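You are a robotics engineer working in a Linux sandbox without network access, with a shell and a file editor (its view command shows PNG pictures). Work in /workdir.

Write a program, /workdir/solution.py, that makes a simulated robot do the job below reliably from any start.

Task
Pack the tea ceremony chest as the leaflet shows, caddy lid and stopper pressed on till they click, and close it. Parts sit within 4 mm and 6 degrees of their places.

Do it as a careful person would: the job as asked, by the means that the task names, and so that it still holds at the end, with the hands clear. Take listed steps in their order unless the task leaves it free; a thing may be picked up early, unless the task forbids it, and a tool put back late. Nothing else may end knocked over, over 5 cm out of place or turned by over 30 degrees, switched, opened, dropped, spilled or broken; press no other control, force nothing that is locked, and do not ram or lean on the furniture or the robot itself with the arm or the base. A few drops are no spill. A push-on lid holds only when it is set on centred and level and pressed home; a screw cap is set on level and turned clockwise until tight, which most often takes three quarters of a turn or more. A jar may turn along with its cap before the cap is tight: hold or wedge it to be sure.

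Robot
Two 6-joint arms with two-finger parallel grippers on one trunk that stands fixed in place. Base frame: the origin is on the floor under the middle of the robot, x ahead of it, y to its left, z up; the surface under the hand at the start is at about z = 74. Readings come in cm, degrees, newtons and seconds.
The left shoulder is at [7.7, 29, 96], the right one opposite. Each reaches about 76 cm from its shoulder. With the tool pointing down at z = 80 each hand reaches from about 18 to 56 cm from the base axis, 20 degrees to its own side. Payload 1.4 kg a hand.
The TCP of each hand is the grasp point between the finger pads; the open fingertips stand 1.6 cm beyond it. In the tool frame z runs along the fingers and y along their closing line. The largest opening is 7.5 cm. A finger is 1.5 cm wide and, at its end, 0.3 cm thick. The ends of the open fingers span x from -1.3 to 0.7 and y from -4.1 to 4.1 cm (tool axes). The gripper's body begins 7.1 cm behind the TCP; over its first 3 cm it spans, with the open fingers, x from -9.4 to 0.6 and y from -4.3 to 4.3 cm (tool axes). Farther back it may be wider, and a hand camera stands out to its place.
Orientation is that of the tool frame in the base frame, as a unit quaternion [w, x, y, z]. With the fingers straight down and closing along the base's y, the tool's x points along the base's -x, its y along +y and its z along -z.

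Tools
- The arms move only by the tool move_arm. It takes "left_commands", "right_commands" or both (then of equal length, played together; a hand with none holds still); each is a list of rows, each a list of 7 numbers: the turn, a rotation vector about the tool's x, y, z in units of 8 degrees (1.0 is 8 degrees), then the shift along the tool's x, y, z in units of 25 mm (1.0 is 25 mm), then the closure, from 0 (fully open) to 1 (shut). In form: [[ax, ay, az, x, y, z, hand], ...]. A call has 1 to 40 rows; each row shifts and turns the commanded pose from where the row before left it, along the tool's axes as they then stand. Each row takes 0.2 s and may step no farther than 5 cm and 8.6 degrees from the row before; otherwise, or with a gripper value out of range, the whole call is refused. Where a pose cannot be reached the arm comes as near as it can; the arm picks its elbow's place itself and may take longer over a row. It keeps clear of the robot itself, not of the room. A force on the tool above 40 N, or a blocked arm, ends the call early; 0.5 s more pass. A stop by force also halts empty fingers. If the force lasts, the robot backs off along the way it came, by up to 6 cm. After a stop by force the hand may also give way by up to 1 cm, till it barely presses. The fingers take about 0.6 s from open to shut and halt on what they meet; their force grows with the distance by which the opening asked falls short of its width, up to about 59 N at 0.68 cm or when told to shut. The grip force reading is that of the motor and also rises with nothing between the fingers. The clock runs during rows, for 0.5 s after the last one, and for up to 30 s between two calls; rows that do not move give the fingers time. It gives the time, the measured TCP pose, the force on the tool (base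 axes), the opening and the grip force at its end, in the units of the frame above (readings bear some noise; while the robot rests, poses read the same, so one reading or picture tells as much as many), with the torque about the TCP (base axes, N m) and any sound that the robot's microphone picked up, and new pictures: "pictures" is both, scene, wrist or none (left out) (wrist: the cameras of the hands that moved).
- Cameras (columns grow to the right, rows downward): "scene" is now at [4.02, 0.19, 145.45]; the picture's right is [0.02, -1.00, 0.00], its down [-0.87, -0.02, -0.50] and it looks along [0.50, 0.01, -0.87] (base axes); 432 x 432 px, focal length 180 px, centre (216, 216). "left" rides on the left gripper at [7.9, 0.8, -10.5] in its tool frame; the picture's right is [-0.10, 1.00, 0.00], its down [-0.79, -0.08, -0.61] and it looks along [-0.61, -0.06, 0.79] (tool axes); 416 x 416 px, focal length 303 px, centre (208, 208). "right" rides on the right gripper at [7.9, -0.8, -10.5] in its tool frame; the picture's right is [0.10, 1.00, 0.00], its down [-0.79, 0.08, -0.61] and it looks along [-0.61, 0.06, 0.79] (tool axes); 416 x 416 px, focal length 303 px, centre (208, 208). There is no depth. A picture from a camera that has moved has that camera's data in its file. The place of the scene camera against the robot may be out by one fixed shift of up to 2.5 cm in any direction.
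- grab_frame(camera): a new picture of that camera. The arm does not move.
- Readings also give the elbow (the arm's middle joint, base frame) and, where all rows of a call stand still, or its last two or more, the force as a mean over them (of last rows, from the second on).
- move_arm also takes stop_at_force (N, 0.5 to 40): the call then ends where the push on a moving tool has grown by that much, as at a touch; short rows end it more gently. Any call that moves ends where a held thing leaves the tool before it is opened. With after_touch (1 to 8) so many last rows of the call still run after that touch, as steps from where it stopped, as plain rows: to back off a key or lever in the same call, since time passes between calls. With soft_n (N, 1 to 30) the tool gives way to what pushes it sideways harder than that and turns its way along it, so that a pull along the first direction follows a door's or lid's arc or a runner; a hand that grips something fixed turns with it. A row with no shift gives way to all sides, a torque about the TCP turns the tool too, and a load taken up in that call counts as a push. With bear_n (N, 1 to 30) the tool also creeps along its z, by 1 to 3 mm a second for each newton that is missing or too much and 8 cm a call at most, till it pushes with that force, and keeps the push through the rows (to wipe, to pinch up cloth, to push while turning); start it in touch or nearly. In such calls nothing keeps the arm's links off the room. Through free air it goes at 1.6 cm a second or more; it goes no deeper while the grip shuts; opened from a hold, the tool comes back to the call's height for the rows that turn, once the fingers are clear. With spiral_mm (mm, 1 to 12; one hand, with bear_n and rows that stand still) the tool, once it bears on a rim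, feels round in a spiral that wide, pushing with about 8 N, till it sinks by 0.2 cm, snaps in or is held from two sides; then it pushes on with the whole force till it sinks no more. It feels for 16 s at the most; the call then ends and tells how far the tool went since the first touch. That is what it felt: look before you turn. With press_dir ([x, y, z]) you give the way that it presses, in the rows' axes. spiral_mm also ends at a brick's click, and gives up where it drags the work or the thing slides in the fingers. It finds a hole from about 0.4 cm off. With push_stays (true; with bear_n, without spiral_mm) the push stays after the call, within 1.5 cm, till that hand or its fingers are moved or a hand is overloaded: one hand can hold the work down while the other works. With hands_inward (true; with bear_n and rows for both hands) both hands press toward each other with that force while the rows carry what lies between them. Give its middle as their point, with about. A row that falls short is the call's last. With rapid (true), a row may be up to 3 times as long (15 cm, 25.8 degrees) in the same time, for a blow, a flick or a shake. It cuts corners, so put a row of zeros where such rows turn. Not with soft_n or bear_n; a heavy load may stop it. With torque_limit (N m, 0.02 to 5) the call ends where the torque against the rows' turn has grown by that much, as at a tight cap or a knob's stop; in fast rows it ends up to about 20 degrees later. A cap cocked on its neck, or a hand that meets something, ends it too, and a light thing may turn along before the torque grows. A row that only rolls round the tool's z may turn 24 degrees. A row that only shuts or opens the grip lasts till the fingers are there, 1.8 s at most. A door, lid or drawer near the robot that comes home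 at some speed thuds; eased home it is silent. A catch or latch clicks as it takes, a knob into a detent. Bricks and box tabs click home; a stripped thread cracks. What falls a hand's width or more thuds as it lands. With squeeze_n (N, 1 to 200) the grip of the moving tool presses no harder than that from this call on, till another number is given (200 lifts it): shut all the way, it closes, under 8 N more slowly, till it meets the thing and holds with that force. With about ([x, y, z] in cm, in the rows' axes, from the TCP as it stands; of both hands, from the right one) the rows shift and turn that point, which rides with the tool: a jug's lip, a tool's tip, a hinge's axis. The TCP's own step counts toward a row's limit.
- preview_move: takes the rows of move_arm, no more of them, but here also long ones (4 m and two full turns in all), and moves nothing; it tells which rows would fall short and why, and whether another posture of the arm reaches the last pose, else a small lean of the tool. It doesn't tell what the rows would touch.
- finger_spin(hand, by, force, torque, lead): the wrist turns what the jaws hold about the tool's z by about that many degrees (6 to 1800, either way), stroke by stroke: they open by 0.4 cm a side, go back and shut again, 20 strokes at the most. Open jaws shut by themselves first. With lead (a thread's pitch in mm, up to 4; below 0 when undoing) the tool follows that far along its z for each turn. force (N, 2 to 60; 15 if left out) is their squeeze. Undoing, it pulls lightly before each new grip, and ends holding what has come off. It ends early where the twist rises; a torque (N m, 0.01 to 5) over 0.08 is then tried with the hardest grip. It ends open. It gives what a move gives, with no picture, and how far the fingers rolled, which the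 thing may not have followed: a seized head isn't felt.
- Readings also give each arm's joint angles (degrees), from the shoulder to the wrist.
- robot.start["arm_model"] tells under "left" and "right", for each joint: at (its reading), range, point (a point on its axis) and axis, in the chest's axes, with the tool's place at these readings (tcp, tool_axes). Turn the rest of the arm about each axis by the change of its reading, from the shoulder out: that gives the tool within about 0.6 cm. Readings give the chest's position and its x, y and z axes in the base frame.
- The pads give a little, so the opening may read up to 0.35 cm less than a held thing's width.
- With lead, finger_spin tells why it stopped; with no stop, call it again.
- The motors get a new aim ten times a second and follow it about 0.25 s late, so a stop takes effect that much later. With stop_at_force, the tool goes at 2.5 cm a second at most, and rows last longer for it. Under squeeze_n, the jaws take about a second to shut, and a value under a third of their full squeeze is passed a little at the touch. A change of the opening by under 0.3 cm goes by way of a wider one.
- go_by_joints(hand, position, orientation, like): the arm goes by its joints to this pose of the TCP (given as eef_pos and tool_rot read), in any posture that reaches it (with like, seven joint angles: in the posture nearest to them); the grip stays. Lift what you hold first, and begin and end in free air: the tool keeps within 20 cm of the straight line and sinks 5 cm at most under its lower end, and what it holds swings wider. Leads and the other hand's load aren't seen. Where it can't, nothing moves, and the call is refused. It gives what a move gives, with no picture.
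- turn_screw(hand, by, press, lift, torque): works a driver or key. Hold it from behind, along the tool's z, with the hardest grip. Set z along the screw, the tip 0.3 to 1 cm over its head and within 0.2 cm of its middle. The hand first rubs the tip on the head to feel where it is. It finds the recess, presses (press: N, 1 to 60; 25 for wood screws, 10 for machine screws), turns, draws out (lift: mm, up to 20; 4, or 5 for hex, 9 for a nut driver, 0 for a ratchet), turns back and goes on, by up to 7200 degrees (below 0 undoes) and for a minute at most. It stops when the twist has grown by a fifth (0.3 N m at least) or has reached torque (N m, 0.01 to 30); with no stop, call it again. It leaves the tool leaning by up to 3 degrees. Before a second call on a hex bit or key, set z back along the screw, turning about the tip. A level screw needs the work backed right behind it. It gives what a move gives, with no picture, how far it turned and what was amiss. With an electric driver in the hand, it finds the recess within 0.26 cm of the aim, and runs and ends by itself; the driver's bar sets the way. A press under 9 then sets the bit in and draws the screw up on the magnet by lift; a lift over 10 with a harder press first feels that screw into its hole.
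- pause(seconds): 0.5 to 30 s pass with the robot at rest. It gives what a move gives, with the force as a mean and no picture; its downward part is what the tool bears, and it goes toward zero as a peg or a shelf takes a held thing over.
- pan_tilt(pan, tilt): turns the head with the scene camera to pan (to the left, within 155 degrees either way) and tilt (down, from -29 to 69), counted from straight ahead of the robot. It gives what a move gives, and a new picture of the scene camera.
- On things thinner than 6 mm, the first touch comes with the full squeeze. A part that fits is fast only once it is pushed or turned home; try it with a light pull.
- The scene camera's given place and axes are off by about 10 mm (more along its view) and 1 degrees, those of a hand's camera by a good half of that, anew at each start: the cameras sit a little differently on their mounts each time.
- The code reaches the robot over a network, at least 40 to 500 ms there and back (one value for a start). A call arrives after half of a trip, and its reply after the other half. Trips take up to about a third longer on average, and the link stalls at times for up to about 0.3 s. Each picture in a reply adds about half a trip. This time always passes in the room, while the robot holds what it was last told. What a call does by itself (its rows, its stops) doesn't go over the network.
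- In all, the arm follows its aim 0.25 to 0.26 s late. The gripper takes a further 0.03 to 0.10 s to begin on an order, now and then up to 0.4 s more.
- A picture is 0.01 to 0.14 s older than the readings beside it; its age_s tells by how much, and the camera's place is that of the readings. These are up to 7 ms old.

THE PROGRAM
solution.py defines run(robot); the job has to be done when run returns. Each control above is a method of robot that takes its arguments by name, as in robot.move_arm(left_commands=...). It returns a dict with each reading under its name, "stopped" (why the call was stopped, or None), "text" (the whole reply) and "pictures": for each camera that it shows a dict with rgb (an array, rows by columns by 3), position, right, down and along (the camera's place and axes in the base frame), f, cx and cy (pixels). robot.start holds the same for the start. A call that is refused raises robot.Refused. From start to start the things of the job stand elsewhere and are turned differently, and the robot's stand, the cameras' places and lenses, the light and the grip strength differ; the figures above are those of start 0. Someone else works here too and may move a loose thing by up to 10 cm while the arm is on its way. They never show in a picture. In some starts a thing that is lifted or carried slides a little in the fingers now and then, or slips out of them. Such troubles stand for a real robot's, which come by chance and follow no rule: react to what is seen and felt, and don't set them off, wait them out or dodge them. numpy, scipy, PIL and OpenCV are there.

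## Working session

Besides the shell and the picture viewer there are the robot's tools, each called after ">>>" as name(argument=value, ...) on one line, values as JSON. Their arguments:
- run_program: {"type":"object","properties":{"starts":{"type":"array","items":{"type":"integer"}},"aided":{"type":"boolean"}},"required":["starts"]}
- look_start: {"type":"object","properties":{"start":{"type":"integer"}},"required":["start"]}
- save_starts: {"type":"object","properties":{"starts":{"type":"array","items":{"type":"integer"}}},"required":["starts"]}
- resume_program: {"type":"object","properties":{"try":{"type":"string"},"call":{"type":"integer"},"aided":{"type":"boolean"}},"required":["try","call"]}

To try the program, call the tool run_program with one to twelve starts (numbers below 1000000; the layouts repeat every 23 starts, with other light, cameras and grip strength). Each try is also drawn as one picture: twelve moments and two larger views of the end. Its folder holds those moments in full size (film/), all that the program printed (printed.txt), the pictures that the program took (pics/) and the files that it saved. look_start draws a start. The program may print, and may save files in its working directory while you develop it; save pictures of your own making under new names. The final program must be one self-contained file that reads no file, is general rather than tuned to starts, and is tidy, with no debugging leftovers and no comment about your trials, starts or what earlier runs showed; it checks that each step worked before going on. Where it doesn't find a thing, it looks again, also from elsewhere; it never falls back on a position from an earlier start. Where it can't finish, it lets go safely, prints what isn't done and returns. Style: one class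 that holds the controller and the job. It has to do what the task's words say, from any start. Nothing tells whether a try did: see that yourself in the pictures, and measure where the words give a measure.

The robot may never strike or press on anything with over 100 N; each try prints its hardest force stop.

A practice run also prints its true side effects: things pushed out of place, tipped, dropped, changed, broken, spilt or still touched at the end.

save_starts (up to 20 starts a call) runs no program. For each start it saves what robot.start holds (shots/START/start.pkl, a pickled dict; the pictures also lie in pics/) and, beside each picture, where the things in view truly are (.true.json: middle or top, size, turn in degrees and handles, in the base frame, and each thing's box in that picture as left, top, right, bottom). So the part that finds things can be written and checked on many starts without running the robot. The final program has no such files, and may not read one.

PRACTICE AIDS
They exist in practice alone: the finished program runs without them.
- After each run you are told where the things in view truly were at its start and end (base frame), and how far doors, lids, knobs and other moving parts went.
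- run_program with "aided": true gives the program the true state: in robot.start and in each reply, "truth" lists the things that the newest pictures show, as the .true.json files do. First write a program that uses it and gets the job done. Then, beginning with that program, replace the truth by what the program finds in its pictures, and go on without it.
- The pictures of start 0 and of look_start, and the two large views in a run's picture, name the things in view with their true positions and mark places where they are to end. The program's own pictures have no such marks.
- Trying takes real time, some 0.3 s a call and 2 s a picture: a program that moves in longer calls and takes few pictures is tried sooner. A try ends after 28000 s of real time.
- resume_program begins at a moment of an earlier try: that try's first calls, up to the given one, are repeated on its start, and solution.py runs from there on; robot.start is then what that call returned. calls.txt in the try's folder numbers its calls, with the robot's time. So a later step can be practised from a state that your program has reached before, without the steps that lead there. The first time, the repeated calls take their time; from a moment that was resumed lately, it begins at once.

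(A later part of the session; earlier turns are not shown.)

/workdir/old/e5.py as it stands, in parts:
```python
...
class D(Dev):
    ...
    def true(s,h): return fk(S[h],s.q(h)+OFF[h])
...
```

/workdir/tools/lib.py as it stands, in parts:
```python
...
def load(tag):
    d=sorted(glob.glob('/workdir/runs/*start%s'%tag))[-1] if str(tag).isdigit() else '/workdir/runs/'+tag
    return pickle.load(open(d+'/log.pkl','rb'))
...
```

```bash
cd /workdir; cat src/e_class.py src/f_belief.py src/f_seeing.py; python - <<'E'
import json
d=json.load(open('shots/0/pics/000_scene.true.json'))
for t in (d if isinstance(d,list) else d.get('things',d)):
    if 'stopper' in str(t) or 'caddy' in str(t): print(t)
E
```

```text
# How little is known at first about each kind of strain, joint by joint, and how much is left over.
STRAIN_DOUBT = np.array([[0.6, 0.7, 0.7, 2.0, 1.7, 2.4], [0.1, 0, 0, 0.15, 0.12, 0.12],
                         [0, 0.05, 0.08, 0.5, 0.5, 0.5], [0, 0, 0, 0.15, 0.15, 0.15]]) * DEG
STRAIN_USUAL = np.outer([0, -0.13, -0.02, -0.13, 0], np.ones(6)) * DEG
DRIFT = 0.12 * DEG

# By what share a camera may steadily misjudge the distance of each part from its size.
DEPTH_DOUBT = np.array([0.015 * (name not in ("board", *RIMS)) for name in PARTS])


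class Packer:
    """Drives both arms, keeps track of the parts and does the job."""

    def __init__(self, robot):
        self.robot, self.troubles = robot, (RuntimeError, ValueError, LookupError, robot.Refused)
        self.state = read_state(robot.start, None)
        self.covariance = np.zeros((0, 0))
        self.arms = {hand: Record(command=self.state.q[hand], leads=np.zeros((6, 2)), opening=WIDE,
                                  doubt=BAND_DOUBT, lost=True, sliding=False, errors=STRAIN_USUAL.copy(),
                                  slot=self.new_slot(np.r_[STRAIN_DOUBT.ravel(), np.full(6, DRIFT)]),
                                  depth_errors=0 * DEPTH_DOUBT, depth_slot=self.new_slot(DEPTH_DOUBT))
                     for hand in SIDE}
        self.nodes, self.gains, self.reserved, self.done = {}, {}, [], []
        self.box, self.clicks, self.tours, self.aims = "chest", 0, 0, {name: [np.zeros(3)] for name in PLACES}
        self.missing, self.last_found, self.chest_left_at, self.mishaps = set(), None, np.zeros(2), []
        for hand in SIDE:
            self.put(hand + " base", pose(shoulder(hand), (0, -0.7 * DEG, 0)) @ pose(-shoulder(hand)))
            self.loosen(hand + " base", (1.2, 0.5, 0.4), (0.3 * DEG, 0.5 * DEG, 0), pose(shoulder(hand)))
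            mount = inverse(forward(hand, self.state.q[hand])[0]) @ camera_pose(robot.start["pictures"][hand])
            self.put(hand + " camera", self.at(hand) @ mount, hand)
            self.loosen(hand + " camera", (0.35, 0.35, 0.7), 0.35 * DEG)

    # ---------------------------------------------------------------------------- belief
    # One Kalman filter holds the errors of both arms and the poses of all cameras and parts.
    # Each pose is kept relative to what carries it: a hand, another part, or the room (None).

    def new_slot(self, sigmas):
        first = len(self.covariance)
        self.covariance = np.pad(self.covariance, (0, len(sigmas)))
        self.covariance[first:, first:] = np.diag(sigmas ** 2)
        return slice(first, first + len(sigmas))

    def note(self, reply):
        self.advance(read_state(reply, self.state))
        sounds = reply.get("heard") or ""
        self.clicks += sounds.count("snap") - sounds.count("pop")
        return reply

    def advance(self, state):
        """Pass on to other readings; the farther an arm went, the less of its drift is known."""
        before, self.state = self.state, state
        for hand, arm in self.arms.items():
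            keep = np.exp(-abs(self.state.q[hand] - before.q[hand]).max() / (30 * DEG))
            drift = np.arange(arm.slot.stop - 6, arm.slot.stop)
            arm.errors[-1] *= keep
            self.covariance[drift] *= keep
            self.covariance[:, drift] *= keep
            self.covariance[drift, drift] += (1 - keep ** 2) * DRIFT ** 2

    def locate(self, name):
        """A pose in the base frame, and its twist for each of the filter's unknowns."""
        slope = np.zeros((6, len(self.covariance)))
        if name is None:
            return np.eye(4), slope
        if name in SIDE:
            causes = np.vstack([self.state.strains[name], np.ones(6)])
            T, _, twists = forward(name, self.state.q[name] + (causes * self.arms[name].errors).sum(0))
            base, slope = self.locate(name + " base")
            slope[:, self.arms[name].slot] = adjoint(base) @ np.hstack([twists * cause for cause in causes])
            return base @ T, slope
        node = self.nodes[name]
        T, slope = self.locate(node.parent)
        slope[:, node.slot] = adjoint(T @ node.local)
        return T @ node.local, slope

    def at(self, name):
        return self.locate(name)[0]

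    def motor_joints(self, hand, T):
        """The motor angles that truly bring the tool to a pose."""
        q, errors = joints_for(hand, inverse(self.at(hand + " base")) @ T), self.arms[hand].errors
        return q - (strains(hand, q, self.state.play[hand]) * errors[:-1]).sum(0) - errors[-1]

    def body(self, hand, q=None, fingers=False):
        """Balls that cover an arm at its present motor angles, or at others."""
        balls = arm_balls(hand, (self.state.q[hand] if q is None else q) + self.arms[hand].errors[0],
                          hand_balls(self.state.opening[hand]) if fingers else HAND_BALLS)
        return np.c_[apply(self.at(hand + " base"), balls[:, :3]), balls[:, 3]]

    def relation(self, name, reference):
        """How each unknown moves a thing, in its own axes, against another."""
        T, slope = self.locate(name)
        return adjoint(inverse(T)) @ (slope - self.locate(reference)[1])

    def put(self, name, T, parent=None):
        """Take a thing to be exactly at a pose, carried by parent."""
        slot = self.nodes[name].slot if name in self.nodes else self.new_slot(np.zeros(6))
        self.nodes[name] = Record(parent=parent, local=inverse(self.at(parent)) @ T, slot=slot)
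        self.covariance[slot] = self.covariance[:, slot] = 0

    def attach(self, name, parent):
        """Hand a thing over to another carrier, keeping all that is known of its pose."""
        node, change = self.nodes[name], np.eye(len(self.covariance))
        change[node.slot] = self.relation(name, parent)
        self.covariance = change @ self.covariance @ change.T
        node.parent, node.local = parent, inverse(self.at(parent)) @ self.at(name)

    def loosen(self, name, shift, turn, frame=None):
        """Allow that a thing has moved by about so much, in the axes of a frame or in its own."""
        slot = self.nodes[name].slot
        self.covariance[slot, slot] += scatter(shift, turn, None if frame is None else inverse(self.at(name)) @ frame)

    def update(self, slope, information, pull, trust=0.9):
        """Take in a fit.  It may be a mismatch, so it never removes all of the doubt."""
        across = self.covariance @ slope.T
        gain = across @ inverse(np.eye(6) + information @ (slope @ across + FIT_FLOOR))
        step = gain @ pull
        self.covariance -= trust * gain @ information @ across.T
        self.covariance = (self.covariance + self.covariance.T) / 2
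        for arm in self.arms.values():
            arm.errors += step[arm.slot].reshape(-1, 6)
            arm.depth_errors += step[arm.depth_slot]
        for node in self.nodes.values():
            node.local = node.local @ nudge(step[node.slot])

    def lose(self, name, why):
        """Break off a step, and have a part looked for anew."""
        self.missing.add(name)
        raise RuntimeError("the %s %s" % (name, why))

    def parts(self, *without):
        return {name: self.at(name) for name in PARTS if name in self.nodes and name not in without}

    def contents(self, carrier):
        direct = [name for name in PARTS if name in self.nodes and self.nodes[name].parent == carrier]
        return direct + [inner for name in direct for inner in self.contents(name)]

    def held(self, hand):
        return next(iter(self.contents(hand)), None)

    # ---------------------------------------------------------------------------- seeing

    def views_of(self, reply):
        return [self.aligned(make_view(hand, reply["pictures"][hand], self.state))
                for hand in SIDE if hand in (reply.get("pictures") or {})]

    def aligned(self, view):
        """A view with its pose, colours and mask of the robot as they are now believed to have been."""
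        self.advance(view.state)
        view.pose, view.gains = self.at(view.camera), self.gains.get(view.hand, view.gains)
        mask_robot(view, {hand: (self.at(hand), self.body(hand)) for hand in SIDE})
        return view

    def calibrate(self, view):
        """Find how a hand's camera sits from the outline of the fingers."""
        whole = Record(**{**vars(self.aligned(view)), "clear": view.frame})
        slope, tool = self.relation(view.hand, view.camera), self.at(view.hand)
        guesses = [np.r_[depth * (inverse(tool) @ view.pose)[:3, 2], 0, 0, 0] for depth in (-1.4, -0.7, 0, 0.7, 1.4)]
        fits = [fit(view.hand, finger_edges(view.state.opening[view.hand]), tool @ nudge(guess),
                    slope @ self.covariance @ slope.T + FIT_FLOOR, [whole], {}) for guess in guesses]
        guess, found = max(zip(guesses, fits), key=lambda pair: pair[1].match)
        self.update(slope, found.information, found.pull + found.information @ guess, 0.98)

    def measure(self, name, view):
        """Fit a part to a view within the present doubt.  Gives the fit, and how each unknown bears on it."""
        T, slope, view.pose = self.at(name), self.relation(name, view.camera), self.at(view.camera)
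        arm, k = self.arms[view.hand], list(PARTS).index(name)
        sight = slope[:3, arm.depth_slot.start + k] = PARTS[name].middle - apply(inverse(T), view.pose[:3, 3])
        return fit(name, PARTS[name].edges, T @ pose(arm.depth_errors[k] * sight),
                   slope @ self.covariance @ slope.T + FIT_FLOOR, [view], self.parts(name)), slope

    def track(self, name, view):
        """Refine a part's pose in a view, if that shows it well.  Gives how much of it matched."""
        found, slope = self.measure(name, view)
        if not found or found.count < 14 or found.surprise > 6:
            return 0.0
        if found.match > (0.7 if found.share < 0.25 and found.count < 60 else 0.2 if name == "board" else 0.46):
            self.update(slope, found.information, found.pull)
            view.pose = self.at(view.camera)
        return found.match * found.count

    def review(self, views, names):
        """Go through earlier views again and fit these parts in each.  Gives how much of them matched."""
        now, matched = self.state, 0.0
        for view in views:
            self.aligned(view)
            matched += sum(self.track(name, view) for name in names)
        self.advance(now)
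        return matched

    def find_board(self, views):
        """Fit the board to some views in several orders, and keep the outcome that matches best."""
        self.gains = {hand: white_balance([view for view in views if view.hand == hand]) for hand in SIDE}
        self.review(views, [])
        guesses = board_guesses(views)
        if not guesses or colour_shares("board", guesses[0], views, {})[0] < 0.2:
            return False
        now = self.state
        for view in views[:4]:
            self.calibrate(view)
        self.advance(now)
        self.put("board", guesses[0])
        self.loosen("board", (1.5, 1.5, 0), (0, 0, 2.5 * DEG))
        start, outcomes = (self.arms, self.nodes, self.covariance), []
        for first in range(0, len(views), 7):
            self.arms, self.nodes, self.covariance = deepcopy(start)
            outcomes.append((self.review(views[first:] + views[:first], ["board"]), self.arms, self.nodes))
        _, self.arms, self.nodes = max(outcomes, key=lambda outcome: outcome[0])
        self.covariance = 0.1 * start[2]
        return True

    def candidates(self, name, views, near=None, within=16):
        """Fits of a part in some views, anywhere on the table or near a point; the best one first."""
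        if not views:
            return []
        if name in RIMS:
            fits = box_fits(name, views, self.parts(name, *self.contents(name)), self.parts().get(name))
        else:
            wanted = (abs(MAP_POINTS - self.at("board")[:2, 3] - (5, 0)) < (28, 62)).all(-1)
            fits = small_fits(name, views, self.parts(name), wanted & (near is None or norm(MAP_POINTS - near[:2]) < within))
        fits = sorted((found for found in fits if found.score > 0.2), key=lambda found: -found.score)
        return [found for k, found in enumerate(fits) if all(misfit(name, found.pose, better.pose)[0] > 1 for better in fits[:k])]

    def accept(self, name, fits, least):
        """Take up the best of some fits, if it is good enough."""
        good = [found for found in fits if found.score > least]
        if good:
            self.missing.discard(name)
            self.last_found = name
            self.rest(name, max(good, key=lambda found: found.score).pose)
        return bool(good)

    def rest(self, name, T):
        """Take a part to lie loose at about this pose, and quite upright if it is nearly so on level ground."""
        shape, board = PARTS[name], self.at("board")
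        if name in REVERSIBLE and T[2, 2] < 0:
            T = turned_over(name, T, (np.pi, 0, 0))
        if name in RIMS and T[0, 0] < 0:
            T = T @ yawed(np.pi)
        if name in MARKS:
            T = laid_flat(name, T, self.parts(name))
        floor = ground(board, apply(T, 0.7 * shape.points[shape.points[:, 2] < 0.1]))
        if tilt_of(T) < (7 if shape.round else 2) * DEG and np.ptp(floor) == 0 and abs(T[2, 3] - floor[0]) < 0.35:
            self.put(name, yawed(yaw_of(T), (*apply(T, shape.middle)[:2], floor[0])), "board")
            self.loosen(name, (0.25, 0.25, 0.04), (0.3 * DEG, 0.3 * DEG, DEG))
        else:
            self.put(name, T, "board")
            self.shake(name, 0.25)

    def shake(self, name, by):
        """Allow that a part has moved and turned by about so much: between the pads that hold it, or on its support."""
        shape, carrier, T = PARTS[name], self.nodes[name].parent, self.at(name)
        if carrier in SIDE:
            self.loosen(name, by * np.array([0.6, 0.07, 0.6]), by * np.array([0.07, 0.35, 0.07]), self.at(carrier) @ pose(PAD))
        else:
            size, out = shape.high - shape.middle, min(by, 0.3) if tilt_of(T) < 5 * DEG else by
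            self.loosen(name, (by, by, out), 0.6 * np.array([out, out, by]) / np.sqrt(size @ size - size ** 2), T @ pose(shape.middle))

    def look(self, *hands):
        """Fresh views from some hands; the board shows where their cameras truly are."""
        views = [view for hand in hands for view in self.views_of(self.robot.grab_frame(camera=hand))]
        for view in views:
            self.track("board", view)
        return views

    def confirm(self, name, views, least=0.4):
        """Follow a part in fresh views, also if it has moved a little.  False: not there; None: out of sight."""
        T, slot = self.at(name), self.nodes[name].slot
        kept, best = self.covariance[slot, slot].copy(), None
        for by in (0, 0.4, 1.2):
            self.shake(name, by)
            fits = [self.measure(name, view)[0] for view in views]
            self.covariance[slot, slot] = kept
            counts = np.array([found.count if found else 0 for found in fits])
            hits = counts * [found.match if found else 0 for found in fits]
            match = hits.sum() / (counts.sum() + 6) - 0.1 * np.sqrt(by)
            if best is None or match > best[0]:
                best = match, by, np.argsort(-hits)
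            if match > 0.64 or counts.sum() < 25:
                break
        match, by, order = best
        if match < least:
            return None if counts.sum() < 25 else False
        self.shake(name, by)
        for k in order:
            self.track(name, views[k])
        if self.nodes[name].parent == "board" and tilt_of(T) > 30 * DEG:
            self.bed(name)
        if name in MARKS and self.nodes[name].parent not in SIDE:
            self.check_mark(name, views)
        return True

    def bed(self, name):
        """Take in that a lying part, which is seen close over the table or the board, touches it."""
        for _ in range(2):
            T, points = self.at(name), PARTS[name].points
            room = clearance(apply(T, points), {"board": self.at("board")})
            lever = np.r_[T[2, :3], np.cross(points[room.argmin()], T[2, :3])]
            if room.min() < 0.7:
                self.update(self.relation(name, "board"), 200 * np.outer(lever, lever), -200 * lever * room.min())

    def check_mark(self, name, views):
        """Take a part to lie another way round if its mark clearly shows that."""
        known, old = self.parts(name), self.at(name)
        new = right_way_round(name, old, views, known)
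        if mark_strength(name, new, views, known) > max(0.6, mark_strength(name, old, views, known) + 0.12):
            self.rest(name, new)

    def tour(self):
        """Lead both hands over the table, by another way than last time, and collect their views."""
        views = []
        for step in range(len(LOOKOUTS)):
            goals = {hand: joints_for(hand, lookout(hand, step + 3 * (hand == "left"), 5 * (self.tours % 3)))
                     for hand in SIDE}
            reply = self.follow({hand: paced(hand, np.linspace(self.state.q[hand], goal, 12))
                                 for hand, goal in goals.items()}, pictures="wrist")
            views += self.views_of(reply)
            for arm in self.arms.values():
                arm.opening = WIDE
        self.tours += 1
        return views

    def survey(self):
        """Look the table over; learn the errors of the cameras and arms, and where the parts lie."""
        views = self.views_of(self.robot.start)
        for hand, arm in self.arms.items():
            self.anchor(hand)
            arm.opening = 3.0
        views += self.tour()
        while not self.find_board(views):
            if self.tours > 2:
                raise RuntimeError("the work board is not in sight")
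            views += self.tour()
        self.make_map(views)
        for name in PARTS:
            if name not in self.nodes and not self.examine(name, views):
                self.search(name)
        self.last_found = None

    def make_map(self, views):
        """Find the parts in some views.  Each large one serves to fit the cameras and arms afresh."""
        doubt = self.covariance.copy()
        for name in ("board", *RIMS):
            if name == "board" or self.accept(name, self.candidates(name, views), 0.4):
                self.covariance[:len(doubt)] = self.covariance[:, :len(doubt)] = 0
                self.covariance[:len(doubt), :len(doubt)] = doubt
                self.review(views, list(self.parts())[::-1])
        for name in PARTS:
            if name not in self.nodes:
                self.accept(name, self.candidates(name, views), SURE)

    def inspect(self, name, point, within):
        """Views from three sides of where a part may lie, within some distance of a point."""
        views, spread = [], min(within + max(PARTS[name].radius - 6, 0), 12)
        distances = min(15 + 2 * spread, 31) + np.array([0, 5, 10])
        for _ in range(3):
            for hand in sorted(SIDE, key=lambda hand: norm(point - shoulder(hand))):
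                eyes = [view.pose[:3, 3] for view in views]
                if not self.held(hand) and self.watch(hand, point + directions(40) * (spread, spread, 0), name, distances, eyes):
                    views += [view for view in self.look(hand) if all(norm(view.pose[:3, 3] - eye) > 4 for eye in eyes)]
                    if len(views) > len(eyes):
                        break
        self.review(views, list(self.parts(name)))
        return views

    def look_closer(self, name, guess, views, enough):
        """Fits of a part in close views of a guess.  Far from the board these may disagree; then each counts alone."""
        point = apply(guess.pose, PARTS[name].middle)
        close = self.inspect(name, point, 2)
        fits = self.candidates(name, close if len(close) > 1 else close + views, point, 7)
        if PARTS[name].round and len(close) > 1 and all(found.score < enough for found in fits):
            fits += [Record(pose=found.pose, score=0.8 * lone_credit(name, found.pose, close, self.parts(name)))
                     for found in (guess, *fits[:1])]
        return fits

    def examine(self, name, views, near=None, least=0.42):
        """Find a part in some views, with a close look at each place that leaves doubt."""
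        fits, guesses = [], self.candidates(name, views, near)[:3]
        for guess, rival in zip(guesses, [other.score for other in guesses[1:]] + [0]):
            enough = np.clip(rival + 0.2, least - 0.06 * (name in RIMS), SURE)
            fits += [guess] if guess.score > SURE else self.look_closer(name, guess, views, enough)
            if self.accept(name, fits, enough):
                return True
        return False

    def search(self, name):
        """Find a part that is not where it was: near that place first, then all over the table."""
        if name in self.nodes:
            near = apply(self.at(name), PARTS[name].middle)
            if self.examine(name, self.inspect(name, near, 9), near):
                return
        for hand in SIDE:
            if self.held(hand):
                self.set_aside(hand)
            self.travel(hand, lookout(hand, 2))
        views = self.tour()
        self.review(views, list(self.parts(name)))
        if not self.examine(name, views, least=0.33):
            raise RuntimeError("the %s is nowhere to be seen" % name)

{'name': 'red caddy', 'centre': [35.5, -21.2, 76.6], 'size': [4.6, 4.6, 3.2], 'yaw': -111.0, 'tilt': 0, 'foot_top_z': [75.0, 78.2], 'box': [256, 223, 267, 234]}
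{'name': 'caddy lid', 'centre': [44.8, -36.5, 75.6], 'size': [4.7, 4.7, 2.0], 'yaw': 123.0, 'tilt': 16, 'foot_top_z': [73.7, 77.5], 'box': [285, 207, 296, 217]}
{'name': 'straw stopper', 'centre': [63.8, -33.7, 75.1], 'size': [1.8, 1.8, 2.2], 'yaw': -162.0, 'tilt': 0, 'foot_top_z': [74.0, 76.2]}
```

```bash
cd /workdir; cat src/i_handle.py src/y_job.py
```

```text
    # -------------------------------------------------------------------------- handling

    def widest(self, name, tool, width):
        """The widest useful opening with which the fingers have room round a part."""
        openings = np.minimum(width + np.array([2.4, 1.7, 1.2, SLACK]), WIDE)
        points = apply(tool, np.array([hand_balls(opening)[:-len(HAND_BALLS), :3] for opening in openings]))
        room = np.array([distance(other, T, points).min(1) for other, T in self.parts(name).items()])
        return openings[(room > np.minimum(0.3, room[:, -1:] - 0.05)).all(0).argmax()]

    def lift(self, hand, height):
        """Go straight up, by so much or as far as the arm can."""
        ends = [shifted(self.at(hand), rise * UP) for rise in np.arange(0.5, height + 0.3, 0.5)]
        angles = [self.motor_joints(hand, T) for T in ends]
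        able = np.cumprod([joint_room(q) > DEG and q[2] > STRETCHED and body_gaps(T, OPEN_HAND).min() > 0
                           for q, T in zip(angles, ends)]).sum()
        if able:
            self.line(hand, ends[able - 1], free=False)

    def pick(self, name, plan):
        """Take hold of a part as planned.  False if it turns out to lie elsewhere."""
        hand, planned = plan.hand, self.at(name)
        tool, rise = planned @ plan.tool, rise_for(name, planned, self.parts(name))
        self.arms[hand].opening = self.widest(name, tool, plan.width)
        self.travel(hand, shifted(tool, rise * UP))
        for height in (1.6, 0):
            self.shake(name, 0.05)
            if self.confirm(name, self.look(hand), 0.6 if height and name != self.last_found else 0.4) is False:
                self.lose(name, "is not where it was")
            off, angle = misfit(name, self.at(name), planned)
            goal = shifted(self.at(name) @ plan.tool, height * way_out(tool))
            if off > 0.7 or angle > 10 * DEG or joint_room(self.motor_joints(hand, goal)) < DEG:
                self.lift(hand, tool[2, 3] + rise - self.at(hand)[2, 3])
                return False
            self.line(hand, goal)
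        for _ in range(2):
            self.settle(hand, self.at(name) @ plan.tool, PAD, (0.08, 0.04, DEG, DEG), 4)
            if norm(apply(self.at(hand) - self.at(name) @ plan.tool, PAD)) < 0.4:
                break
        else:
            self.mishaps.append(tool)
            self.lose(name, "is blocked from this side")
        self.set_opening(hand, 0)
        width = self.state.opening[hand]
        if not max(plan.width - 0.7, 0.05) < width < plan.width + 0.5:
            self.set_opening(hand, max(width, plan.width) + SLACK)
            self.mishaps.append(tool)
            self.lose(name, "was missed by the fingers")
        error = twist_of(inverse(self.at(hand)) @ self.at(name) @ plan.tool)
        self.put(name, self.at(hand) @ nudge(error * [1, 0, 1, 0, 1, 0]) @ inverse(plan.tool), hand)
        self.shake(name, 0.22)
        if name == "bowl":
            self.loosen(name, 0.05, 7 * DEG, self.at(hand) @ pose(PAD))
        self.arms[hand].width, self.arms[hand].sliding = width, plan.sliding
        return True

    def let_go(self, hand, carrier):
        """Open the fingers round the part that they hold and draw them off it."""
        name = self.held(hand)
        self.relax(hand)
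        self.attach(name, carrier)
        self.set_opening(hand, self.widest(name, self.at(hand), self.state.opening[hand] + 0.2))
        if abs(self.at(hand)[2, 1]) > 0.3:
            self.line(hand, shifted(self.at(hand), 2.5 * way_out(self.at(hand))), speed=0.2, free=False)
        self.lift(hand, max(4.5, rise_for(name, self.at(name), self.parts(name)) - 1))
        self.shake(name, 0.2)

    def set_down(self, hand, base, goal):
        """Bring a held part to a pose in the frame of another.  False if the present grip doesn't allow it.

        A part that sits so deep in the fingers that they would land first is let go a little higher.
        """
        name = self.held(hand)
        entry = 0 if base in ("board", "bowl") else PLACES[name][2]
        for _ in range(3):
            parts = self.parts(name)
            rise = rise_for(name, self.at(base) @ goal, parts)
            for drop in (0, 0.2) if entry else (0, 0.2, 0.5, 1.0):
                spots = shifted(goal, drop * UP) @ symmetries(name)
                prices = self.prices(hand, self.tool_for(name, base, spots), self.arms[hand].width + SLACK, rise, parts, TIGHT)
                if np.isfinite(prices.min()):
                    break
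            else:
                return False
            spot = spots[prices.argmin()]
            planned = self.tool_for(name, base, spot)
            self.travel(hand, shifted(planned, rise * UP))
            if base != "board":
                self.witness(hand, [shifted(planned, height * UP) for height in (entry + 0.3, -0.5, rise / 2)])
            self.shake(name, 0.12)
            self.look_again(name, base)
            if norm(apply(self.tool_for(name, base, spot), PAD) - apply(planned, PAD)) < 0.7:
                break
        self.line(hand, *(self.tool_for(name, base, spot, height) for height in (rise - 0.7, entry + 0.7)))
        self.look_again(name, base)
        if base == "board":
            self.line(hand, self.tool_for(name, base, spot, -0.15), speed=0.2, free=False)
        else:
            self.insert(hand, base, spot, entry)
        self.let_go(hand, "board" if base == "board" else self.box)
        return True

    def tool_for(self, name, base, spot, height=0.0):
        """The tool pose that has a held part so high over a spot in the frame of another."""
        return shifted(self.at(base) @ spot @ inverse(self.nodes[name].local), height * UP)

    def look_again(self, name, base):
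        """See anew how a part lies in its hand, and where the one is that it goes into."""
        hand = self.nodes[name].parent
        views = self.look(hand) if base == "board" else self.look(OTHER[hand], hand)
        if base != "board" and self.confirm(self.box, views) is False:
            self.lose(self.box, "is not where it was")
        for other in [name] if base in ("board", self.box) else [base, name]:
            self.confirm(other, views)

    def witness(self, hand, tools):
        """Bring the other hand's camera to watch this hand's part at the first of some poses, clear of them all."""
        name = self.held(hand)
        points = apply(tools[0] @ self.nodes[name].local, PARTS[name].points[::6])
        self.watch(OTHER[hand], points, name, eyes=[apply(tools[0], self.nodes[hand + " camera"].local[:3, 3])],
                   others=[self.reach(hand, tool) for tool in tools])

    def insert(self, hand, base, spot, entry):
        """Lower a held part into its seat, trying a little to each side if it lands on the rim.

        The part passes the rim by the shoulder alone, so that the other joints' friction cannot lead it astray.
        """
        name = self.held(hand)
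        foot = UP * PARTS[name].high[2] * (spot[2, 2] < 0)
        tolerances = (0.03, 0.15, DEG, 3 * DEG) if PARTS[name].round else (0.03, 0.15, 0.6 * DEG, 0.25 * DEG)
        for attempt, aside in enumerate(DITHER):
            point = apply(self.nodes[name].local, foot)
            swing = self.levers(hand, point)[:3, 1]
            slant = swing / swing[2]
            for _ in range(3):
                hover = shifted(self.tool_for(name, base, spot, entry), aside + 0.35 * slant)
                if norm(twist_of(inverse(self.at(hand)) @ hover)[3:]) > 13 * DEG:
                    raise RuntimeError("the %s has turned in the fingers" % name)
                self.settle(hand, hover, point, tolerances, 8, slant)
                self.look_again(name, base)
                miss = apply(self.at(name) - self.at(base) @ spot, foot) - entry * UP - aside
                if norm(miss - miss[2] * slant) < 0.06:
                    break
            tool = self.tool_for(name, base, spot)
            drop = np.eye(6)[1] * (tool[2, 3] + entry - 0.2 - self.at(hand)[2, 3]) / swing[2]
            self.follow({hand: [self.state.q[hand] + share * drop for share in (0.3, 0.65, 1)]}, False)
            self.mark("dipped", hand, tool)
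            for depth in (0.75, 1.1) if entry else ():
                self.line(hand, shifted(tool, (entry - depth) * UP), speed=0.2, free=False)
                self.mark("lowered", hand, tool)
                if self.at(hand)[2, 3] < tool[2, 3] + entry - 0.3:
                    break
            if self.at(hand)[2, 3] < tool[2, 3] + entry - 0.3 or not entry or name in CLICKING:
                if self.at(hand)[2, 3] > tool[2, 3] + 0.1:
                    self.line(hand, shifted(tool, -0.15 * UP), speed=0.2, free=False)
                    self.mark("home", hand, tool)
                seated = self.at(hand)[2, 3] < tool[2, 3] + 0.2 + 0.1 * attempt
                if name not in CLICKING or self.press(hand, name, 14) or seated:
                    return
                self.relax(hand)
                self.shake(name, 0.15)
            self.lift(hand, 0.7)
        self.mishaps.append(tool)
        raise RuntimeError("the %s does not go into its seat" % name)

    def clicked(self, name):
        return self.clicks > CLICKING.index(name)

    def press(self, hand, name, most):
        """Press straight down on a part, harder and harder, up to so many newtons.  True once it clicks."""
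        q, per_newton = self.state.q[hand], -0.01 * self.levers(hand, PAD)[2] / STIFFNESS
        for force in np.arange(3.5, most + 1, 3.5):
            if not self.clicked(name):
                self.send({hand: list(np.linspace(self.arms[hand].command, q + force * per_newton, 4)[1:])})
                self.mark("press %d" % force, hand, self.at(name))
        return self.clicked(name)

    def press_on(self, name):
        """Press a lid or stopper that sits on its place home with the shut fingertips."""
        top = apply(self.at(name), UP * PARTS[name].high[2])
        tools = np.array([aim(top, heading * DEG, pitch * DEG) @ pose(-TIP) for heading in range(0, 360, 15) for pitch in (0, 10, 20)])
        prices = np.array([self.prices(hand, tools, 0, 6, self.parts(name)) for hand in SIDE])
        side, way = np.unravel_index(prices.argmin(), prices.shape)
        hand, tool = list(SIDE)[side], inverse(self.at(name)) @ tools[way]
        self.arms[hand].opening = 0.1
        self.travel(hand, shifted(tools[way], 6 * UP))
        for height in (1.5, 0.3):
            self.confirm(name, self.look(hand))
            self.line(hand, shifted(self.at(name) @ tool, height * UP))
        self.settle(hand, shifted(self.at(name) @ tool, 0.3 * UP), TIP, (0.06, 0.15, 2 * DEG, 3 * DEG), 4)
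        self.line(hand, shifted(self.at(name) @ tool, -0.15 * UP), speed=0.2, free=False)
        self.press(hand, name, 25)
        self.relax(hand)
        self.lift(hand, 6)
        return self.sits(name) and self.clicked(name)

    def mark(self, what, hand, tool):
        pass

    def move(self, name, base, spots):
        """Take a part one move nearer to one of some spots in the frame of another.  True once it is there."""
        plan = self.plan(name, [self.at(base) @ spot for spot in spots])
        if plan is None:
            self.bring_in_reach(name)
            return False
        if not self.pick(name, plan):
            return False
        self.lift(plan.hand, rise_for(name, self.at(name), self.parts(name)))
        self.confirm(name, self.look(plan.hand))
        base = base if plan.last else "board"
        if self.set_down(plan.hand, base, spots[plan.number] if plan.last else inverse(self.at(base)) @ plan.target):
            if base == "board":
                self.see_resting(name, plan.hand, self.at(name) @ inverse(plan.target) @ plan.rest)
            return plan.last
        self.set_aside(plan.hand)
        return False

    def see_resting(self, name, hand, T):
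        """See how a part has come to rest that a hand has just left at about this pose."""
        tipped = misfit(name, self.at(name), T)[1] > 10 * DEG
        self.rest(name, T)
        if tipped or not self.confirm(name, self.look(hand)):
            self.search(name)

    def set_aside(self, hand):
        """Set a held part down on any free spot."""
        name = self.held(hand)
        for T, _ in stages(name, self.at(name), self.parts(name), self.reserved):
            if self.set_down(hand, "board", inverse(self.at("board")) @ T):
                return
        raise RuntimeError("there is no room to set the %s down" % name)

    def rake(self, name):
        """Draw a part that is too far off to grip nearer, with the shut fingers laid over it."""
        points, parts = apply(self.at(name), PARTS[name].points), self.parts(name)
        middle = points.mean(0)
        hand = min(SIDE, key=lambda hand: norm(middle - shoulder(hand)))
        bearing, radius = to_polar(hand, pose(middle))[:2]
        out = yawed(bearing)[:3, 0]
        edge = np.r_[middle[:2], points[:, 2].max() - 0.55] + out * ((points - middle) @ out).max()
        beyond = np.repeat([1.2, 0.6, 0, -0.8, -1.6], 12)
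        turns = [pose(turn=np.cross(out, UP) * lean * DEG) @ aim((0, 0, 0), bearing + heading * DEG, pitch * DEG)
                 for lean in (45, 50, 55) for heading in (-90, 90) for pitch in (5, 15)] * 5
        tools = np.array([placed(turn, edge + far * out) @ pose((0, 0, -1.55)) for turn, far in zip(turns, beyond)])
        prices = self.prices(hand, tools, 0, 4, parts) - 3 * beyond
        if radius < 58 or np.isinf(prices.min()):
            self.lose(name, "lies where no grip brings it to its place")
        tool = tools[prices.argmin()]
        way = 0.5 * np.cumprod([clearance(points - far * out + 0.5 * UP, parts).min() > 0.3
                                for far in np.arange(1, 9, 0.5)]).sum()
        self.arms[hand].opening = 0
        self.travel(hand, shifted(tool, 4 * UP))
        self.confirm(name, self.look(hand))
        tool = shifted(tool, np.clip(apply(self.at(name), PARTS[name].points).mean(0) - middle, -1, 1) - 0.3 * UP)
        self.line(hand, tool, shifted(tool, -way * out), speed=0.2, free=False)
        self.lift(hand, 6)
        self.search(name)

    # ------------------------------------------------------------------------------- job

    def persist(self, name, step, tries=14):
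        """Repeat a step on a part till it reports success, putting things right after each mishap."""
        troubled = False
        for _ in range(tries):
            try:
                if troubled:
                    self.recover()
                troubled = False
                if name in self.missing:
                    self.search(name)
                if step(name):
                    return
            except self.troubles as trouble:
                print("Trying again:", trouble)
                troubled = True
        raise RuntimeError("the %s could not be brought to its place" % name)

    def recover(self):
        """Leave both hands empty and clear of the parts, and find the chest if it is not where it was."""
        for hand in sorted(SIDE, key=lambda hand: (not self.held(hand), self.at(hand)[2, 3])):
            with suppress(*self.troubles):
                if self.held(hand) and self.arms[hand].sliding:
                    self.let_go(hand, "board")
                self.lift(hand, self.safe_height() + 5 + 5 * bool(self.held(hand)) - self.at(hand)[2, 3])
        if self.box in self.missing:
            self.search(self.box)
        for hand in SIDE:
            if self.held(hand):
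                self.set_aside(hand)

    def clear_away(self, name):
        """Move a part out of the area that is kept free.  True once it is out."""
        if sample(free_map({}, self.reserved), map_pixels(apply(self.at(name), PARTS[name].points))).min() > 0.7:
            return True
        spots = [inverse(self.at("board")) @ T for T, _ in stages(name, np.eye(4), self.parts(name), self.reserved)]
        return self.move(name, "board", spots)

    def make_room(self, name, way):
        """Clear the loose parts out of the way along which an open box is to slide."""
        outline = apply(self.at(name), PARTS[name].points)
        self.reserved = [np.vstack([outline, outline + way])]
        for other in reversed(PLACES):
            if other not in (name, *self.done):
                self.persist(other, self.clear_away)

    def bring_in_reach(self, name):
        """Help a part that no grip brings to its place: draw the chest nearer, or else the part."""
        if not self.done or self.draw_near(self.box):
            if name != "tier":
                self.rake(name)
            elif self.draw_near(name):
                self.make_room(name, (-8, 2, 0))

    def draw_near(self, name):
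        """Slide an open box by its wall towards the spot where the hands reach it best.  True if it is there."""
        start, (target, within) = self.at(name), WORK_SPOTS["chest" if name == self.box else name]
        room, outline = free_map(self.parts(name, *self.contents(name)), []), PARTS[name].points

        def cost(T):
            return max(norm(T[:2, 3] - target) - within, 0) + 0.1 * norm((T - start)[:2, 3])

        def free(T):
            spare = sample(room, map_pixels(np.linspace(apply(start, outline), apply(T, outline), 12))).min(1)
            return (spare > np.minimum(1, spare[0] - 0.3 + np.linspace(0, 0.15, 12) * norm((T - start)[:2, 3]))).all()

        yaw, height = (yaw_of(self.at("board")), start[2, 3]) if name == self.box else (yaw_of(start), TABLE + 1)
        goals = [yawed(turn, (*(start[:2, 3] + (x, y)), height))
                 for x in range(-24, 11) for y in range(-14, 15) for turn in (yaw, yaw_of(start))]
        goal = next(filter(free, sorted(goals, key=cost)), start)
        if cost(start) < max(cost(goal) + 1.2, 3):
            return True
        plan = self.plan(name, [goal], sliding=True)
        if plan is None:
            self.lose(name, "cannot be gripped by its wall")
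        if self.pick(name, plan):
            tool = goal @ inverse(self.nodes[name].local)
            self.line(plan.hand, placed(tool, np.r_[tool[:2, 3], self.at(plan.hand)[2, 3]]), speed=0.25, free=False)
            self.let_go(plan.hand, "board")
            if not self.confirm(name, self.look(plan.hand)):
                self.lose(name, "is not where it was left")
        return False

    def place(self, name):
        """What a part goes into, and its pose there.

        In the bowl, which has some play in its ring, that is halfway between the middles of the two.
        Once it has clicked on, the cap carries the caddy.
        """
        base, at, _ = PLACES[name]
        if name == "cap" and self.clicked(name):
            base, at = "bowl", np.add(at, PLACES["caddy"][1])
        if base == "bowl":
            at = at + apply(inverse(self.at(base)) @ self.at("chest"), np.array(PLACES[base][1])) * (0.5, 0.5, 0)
        return base, pose(at)

    def sits(self, name):
        """Look whether a part is at its place.  In the bowl nothing guides it, so a few tries go into centring it."""
        if misfit(name, self.at(name), self.at(PLACES[name][0]) @ pose(PLACES[name][1]))[0] > 1.5:
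            return False
        self.shake(self.box, 0.05)
        views = self.look(*SIDE)
        if self.confirm(self.box, views) is False and name != "lid":
            self.lose(self.box, "is not where it was")
        if not self.confirm(name, views):
            self.search(name)
        base, spot = self.place(name)
        shape, error = PARTS[name], inverse(self.at(base) @ spot) @ self.at(name)
        limit = min(0.11 + 0.04 * len(self.aims[name][1:]) + 0.08 * (name == "cap"), 0.32) if base == "bowl" else 0.36
        return (norm(apply(error, shape.middle)[:2]) < limit and misfit(name, error, np.eye(4))[1] < 5 * DEG
                and apply(error, shape.points)[:, 2].max() < shape.points[:, 2].max() + 0.28)

    def pack(self, name):
        """Take a part a step towards its place in the chest.  True once it is seen, or heard, to sit there."""
        if name == "stopper" and self.clicked(name):
            return True
        if self.sits(name):
            if name not in CLICKING or self.clicked(name):
                return True
            if self.press_on(name):
                return False
        if self.box == "chest" and norm(self.at("chest")[:2, 3] - self.chest_left_at) > 3:
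            if not self.draw_near("chest"):
                return False
            self.chest_left_at = self.at("chest")[:2, 3]
        base, spot = self.place(name)
        miss = (inverse(self.at(base)) @ self.at(name) - spot)[:3, 3] * (1, 1, 0)
        aim_off = (self.aims[name][-1] - 0.4 * miss) * (base == "bowl" and norm(miss) < 1)
        if self.move(name, base, [shifted(spot, aim_off)]):
            self.aims[name].append(aim_off)
        return False

    def work(self):
        self.survey()
        self.make_room("chest", (WORK_SPOTS["chest"][0][0] - self.at("chest")[0, 3], 0, 0))
        for name in PLACES:
            self.persist(name, self.pack)
            self.done.append(name)
            if name == "tier":
                self.attach("tier", "board")
                self.rest("tier", self.at("tier"))
                self.attach("chest", "tier")
                self.box = "tier"

    def withdraw(self):
        """Put down what a hand still holds, and take both hands clear of the work."""
        with suppress(*self.troubles):
            self.recover()
        for hand in sorted(SIDE, key=lambda hand: self.state.q[hand][0]):
            with suppress(*self.troubles):
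                for name in self.contents(hand)[:1]:
                    depth = depth_under(name, self.at(name), self.parts(name))
                    self.line(hand, shifted(self.at(hand), -depth * UP), speed=0.2, free=False)
                    self.let_go(hand, "board")
            with suppress(*self.troubles):
                self.park(hand)


def run(robot):
    packer = Packer(robot)
    try:
        packer.work()
        print("The chest is packed and closed.")
    except packer.troubles as trouble:
        print("Stopped: %s.  Not done: %s." % (trouble, ", ".join(name for name in PLACES if name not in packer.done)))
    packer.withdraw()
```

```bash
cd /workdir/tools; cat t_held.py; cat ../tmp/x.py; cat ../src/z_dev.py
```

```text
"""t_held.py parts runs [python to exec]: replay pick-to-dip segments; error in mm along the own sight, across, up"""
from lib import *
import lib,re,collections
names,runs=sys.argv[1].split(','),sys.argv[2].split(',')
for code in sys.argv[3:]: exec(code,vars(lib))
def one(d):
    S=pickle.load(open(d+'/snaps.pkl','rb'));l=pickle.load(open(d+'/log.pkl','rb'));P=None;out=[]
    for line in open(d+'/notes.txt'):
        w=line.split()
        if len(w)<4 or not w[0].isdigit(): continue
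        i=int(w[0])
        if w[2]=='pick':
            part,hand,P=w[3],w[4],None
            if part in names and 'last' in w:
                at=max(j for j in S if j<=i);P=Packer.__new__(Packer);vars(P).update(pickle.loads(S[at]));looks=0
                for a in P.arms.values(): a.depth_errors,a.depth_slot=0*lib.DEPTH_DOUBT,P.new_slot(lib.DEPTH_DOUBT)
                if norm(P.at(part)[:3,3]-A(re.search(r'at \[(.*?)\]',line)[1].split(),float))>.05: P=None
        if P is None: continue
        if w[2]=='ERR': P=None;continue
        while at<i:
            at+=1;c,kw,r=l[at]
            if c=='grab_frame':
                if l[at-1][0]!='grab_frame': V=[]
                V+=P.views_of(r)
                if at==i: [P.track('board',v) for v in V]
            elif 'refused' not in r: P.note(r)
        if w[2]=='see':
            if not P.held(hand): P.shake(part,.05)
            elif w[3]==part:
                looks+=1
                if looks==2: P.shake(part,.12)
            P.confirm(w[3],V)
        if w[2]=='picked':
            if w[4]!='True': P=None;continue
            L=inverse(P.at(hand))@P.at(part);z=L[:3,2];g=apply(inverse(L),PAD)*[0,0,1];p=apply(L,g)*[1,0,1];L=swung(L,z,unit(z*[1,0,1]));L=shifted(L,p-apply(L,g))
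            P.put(part,P.at(hand)@L,hand);P.shake(part,.22);getattr(lib,'after_pick',lambda *a:0)(P,part,hand)
        m=re.search(r'@dipped.*TRUE \[(.*?)\]',line)
        if m:
            b,o=PLACES[part][:2];E=pose(-A(o))@inverse(placed(P.at('chest'),P.at(b)[:3,3]))@P.at(part);e=apply(E,PARTS[part].middle)-PARTS[part].middle-A(m[1].split(),float)
            s=unit(apply(P.at(part),PARTS[part].middle)-P.at(hand+' camera')[:3,3]);a=unit(np.cross(UP,s));out.append((part,[*(10*A([s,a,np.cross(s,a)])@e),10*norm(e[:2]),int(d.split('start')[1])]));P=None
    return out
if __name__=='__main__':
    from multiprocessing import Pool
    R=collections.defaultdict(list)
    for o in Pool(2).imap(one,sorted(sum((glob.glob('/workdir/runs/%s_*'%r) for r in runs),[]))):
        for n,e in o: R[n].append(e)
    for n,r in R.items():
        r=A(r);print(n,len(r),'mean',r[:,:3].mean(0),'sd',r[:,:3].std(0),'xy rms %.2f'%np.sqrt((r[:,3]**2).mean()),'worst',*['%.1f@%d'%tuple(x) for x in r[np.argsort(-r[:,3])[:3],3:]],flush=True)
def _stop(self, name, step, tries=3, _p=Packer.persist):
    if _D.clock > 2600: raise OSError('time')
    return _p(self, name, step, 8)
Packer.persist = _stop


import pickle as _pk, time as _time, traceback as _tb
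np.set_printoptions(precision=2, suppress=True, linewidth=170)
_SH={'tea chest':'chest','matcha bowl':'bowl','purple pad':'pad','red caddy':'caddy','black tube':'tube','bamboo whisk':'whisk','blue sweets jar':'jar','pink holder':'holder','linen roll':'linen','upper tier':'tier','scoop case':'case','folded hand fan':'fan','chest lid':'lid','caddy lid':'cap','straw stopper':'stopper','green work board':'board'}
_D = Record(notes=[], truth={}, log=[], clock=0, fits=[], snaps={}, P=None, last={})
def _say(*a): _D.notes.append('%d %.0fs ' % (len(_D.log) - 1, _D.clock) + ' '.join(map(str, a)))
class _Rec:
    def __init__(s, robot):
        s._r = robot; s.start = robot.start; s.Refused = robot.Refused; _D.log.append(('start', {}, robot.start))
    def __getattr__(s, n):
        def f(**k):
            try: r = getattr(s._r, n)(**k)
            except Exception as e: _D.log.append((n, k, {'refused': str(e)})); _say('   REFUSED', n, str(e)[:200]); raise
            _D.log.append((n, k, r)); _D.clock = r.get('clock', _D.clock)
            if 'clock' in r and 'left_eef_pos' in r: _D.last = r
            for t in r.get('truth') or []:
                if t['name'] in _SH: _D.truth[_SH[t['name']]] = t
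            odd = {a: b for a, b in r.items() if not a.startswith(('left', 'right', 'chest', 'head ')) and a not in ('text', 'clock', 'pictures', 'truth') and b or 'reach' in a}
            if odd and n == 'move_arm': _say('   ODD', str(odd)[:300])
            return r
        return f
def _wrap(name, after=None, before=None):
    f = getattr(Packer, name)
    def g(s, *a, **k):
        n = len(_D.log)
        if before: before(s, *a, **k)
        try: r = f(s, *a, **k)
        except RuntimeError as e:
            if not getattr(e, 'said', 0): _say('   ERR', name, e); e.said = 1
            raise
        if after: after(s, r, len(_D.log) - n, *a, **k)
        return r
    setattr(Packer, name, g)
_fit = fit
def fit(*a):
    r = _fit(*a); _D.fits.append('%s%.0f/%d' % (a[4][0].hand[0], 100 * r.match, r.count) if r else '-'); return r
def _rel(s, n):
    if n not in PLACES: return ''
    b, at = PLACES[n][:2]; E = pose(-np.array(at)) @ inverse(placed(s.at('chest'), s.at(b)[:3, 3])) @ s.at(n); m = apply(E, PARTS[n].middle)
    o = 'bel %s t%.1f' % (np.r_[m[:2], E[2, 3]], tilt_of(E) / DEG); T = _D.truth
    if not PARTS[n].round: o += ' y%.1f' % (yaw_of(E) / DEG)
    if n in T and b in T and 'chest' in T:
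        d = yawed(-(T['chest']['yaw'] + 90) * DEG)[:3, :3] @ np.r_[np.subtract(T[n]['centre'], T[b]['centre'])[:2], T[n]['foot_top_z'][0] - T[b]['foot_top_z'][0]] - at
        o += ' TRUE %s t%d' % (d, T[n]['tilt']) + ('' if PARTS[n].round else ' y%d' % (T[n]['yaw'] - T['chest']['yaw']))
    return o
def _snap(s): _D.snaps[len(_D.log) - 1] = _pk.dumps({k: v for k, v in vars(s).items() if k != 'robot'})
def _mark(s, what, hand, tool):
    n = s.held(hand)
    _say('  @' + what, 'tool', s.at(hand)[:3, 3] - tool[:3, 3], 'F', _D.last[hand + '_wrist_force'], _rel(s, n) if n and norm((s.at(n) - s.at('chest'))[:2, 3]) < 10 else '')
Packer.mark = _mark
_wrap('confirm', lambda s, r, c, n, v, *a: (_say('    see', n, r, *_D.fits[:-len(v)] or _D.fits, _rel(s, n) if norm((s.at(n) - s.at('chest'))[:2, 3]) < 10 else ''), _snap(s)), lambda *a: _D.fits.clear())
_wrap('settle', lambda s, r, c, h, g, p, *a: _say('    settle', c, apply(s.at(h), np.array(p)) - apply(g, np.array(p))))
_wrap('pick', lambda s, r, c, n, p: _say('  picked', n, r, 'w %.2f' % s.state.opening[p.hand]),
      lambda s, n, p: _say(' pick', n, p.hand, 'h%.1f p%.0f' % (apply(p.tool, PAD)[2], np.arctan2(-p.tool[2, 0], -p.tool[2, 2]) / DEG), 'last' if p.last else 'stage', 'at', s.at(n)[:3, 3], 't%.0f' % (tilt_of(s.at(n)) / DEG), 'TRUE', *[_D.truth.get(n, {}).get(k) for k in ('centre', 'tilt')]))
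_wrap('sits', lambda s, r, c, n: c and _say(' SITS', n, r, _rel(s, n)))
_wrap('search', lambda s, r, c, n: _say(' searched', n, c, s.at(n)[:3, 3], 'TRUE', _D.truth.get(n, {}).get('centre')))
_wrap('candidates', lambda s, r, c, n, *a: _say('   cand', n, *['%.2f %s t%.0f' % (f.score, f.pose[:3, 3].round(1), tilt_of(f.pose) / DEG) for f in r[:3]]))
_wrap('watch', lambda s, r, c, h, *a, **k: r or _say('   NOWATCH', h))
_wrap('persist', None, lambda s, n, step, *a: (step.__name__ != 'pack' or _say('==', n, step.__name__), _snap(s)))
for _n in ('set_down', 'move', 'draw_near', 'recover'): _wrap(_n)
_wrap('park', None, lambda s, h, *a: _say('    park', h, *a))
_wrap('rake', None, lambda s, n: _say(' rake', n))
_run = run
def run(robot):
    t = _time.time()
    try: _run(_Rec(robot))
    except Exception: print(_tb.format_exc()[-160:]); _say(_tb.format_exc()[-900:])
    finally:
        _pk.dump(_D.log, open('log.pkl', 'wb')); _pk.dump(_D.snaps, open('snaps.pkl', 'wb')); open('notes.txt', 'w').write('\n'.join(_D.notes) + '\n')
        print('calls', len(_D.log), 'real %.0f cpu %.0f' % (_time.time() - t, _time.process_time()))
```

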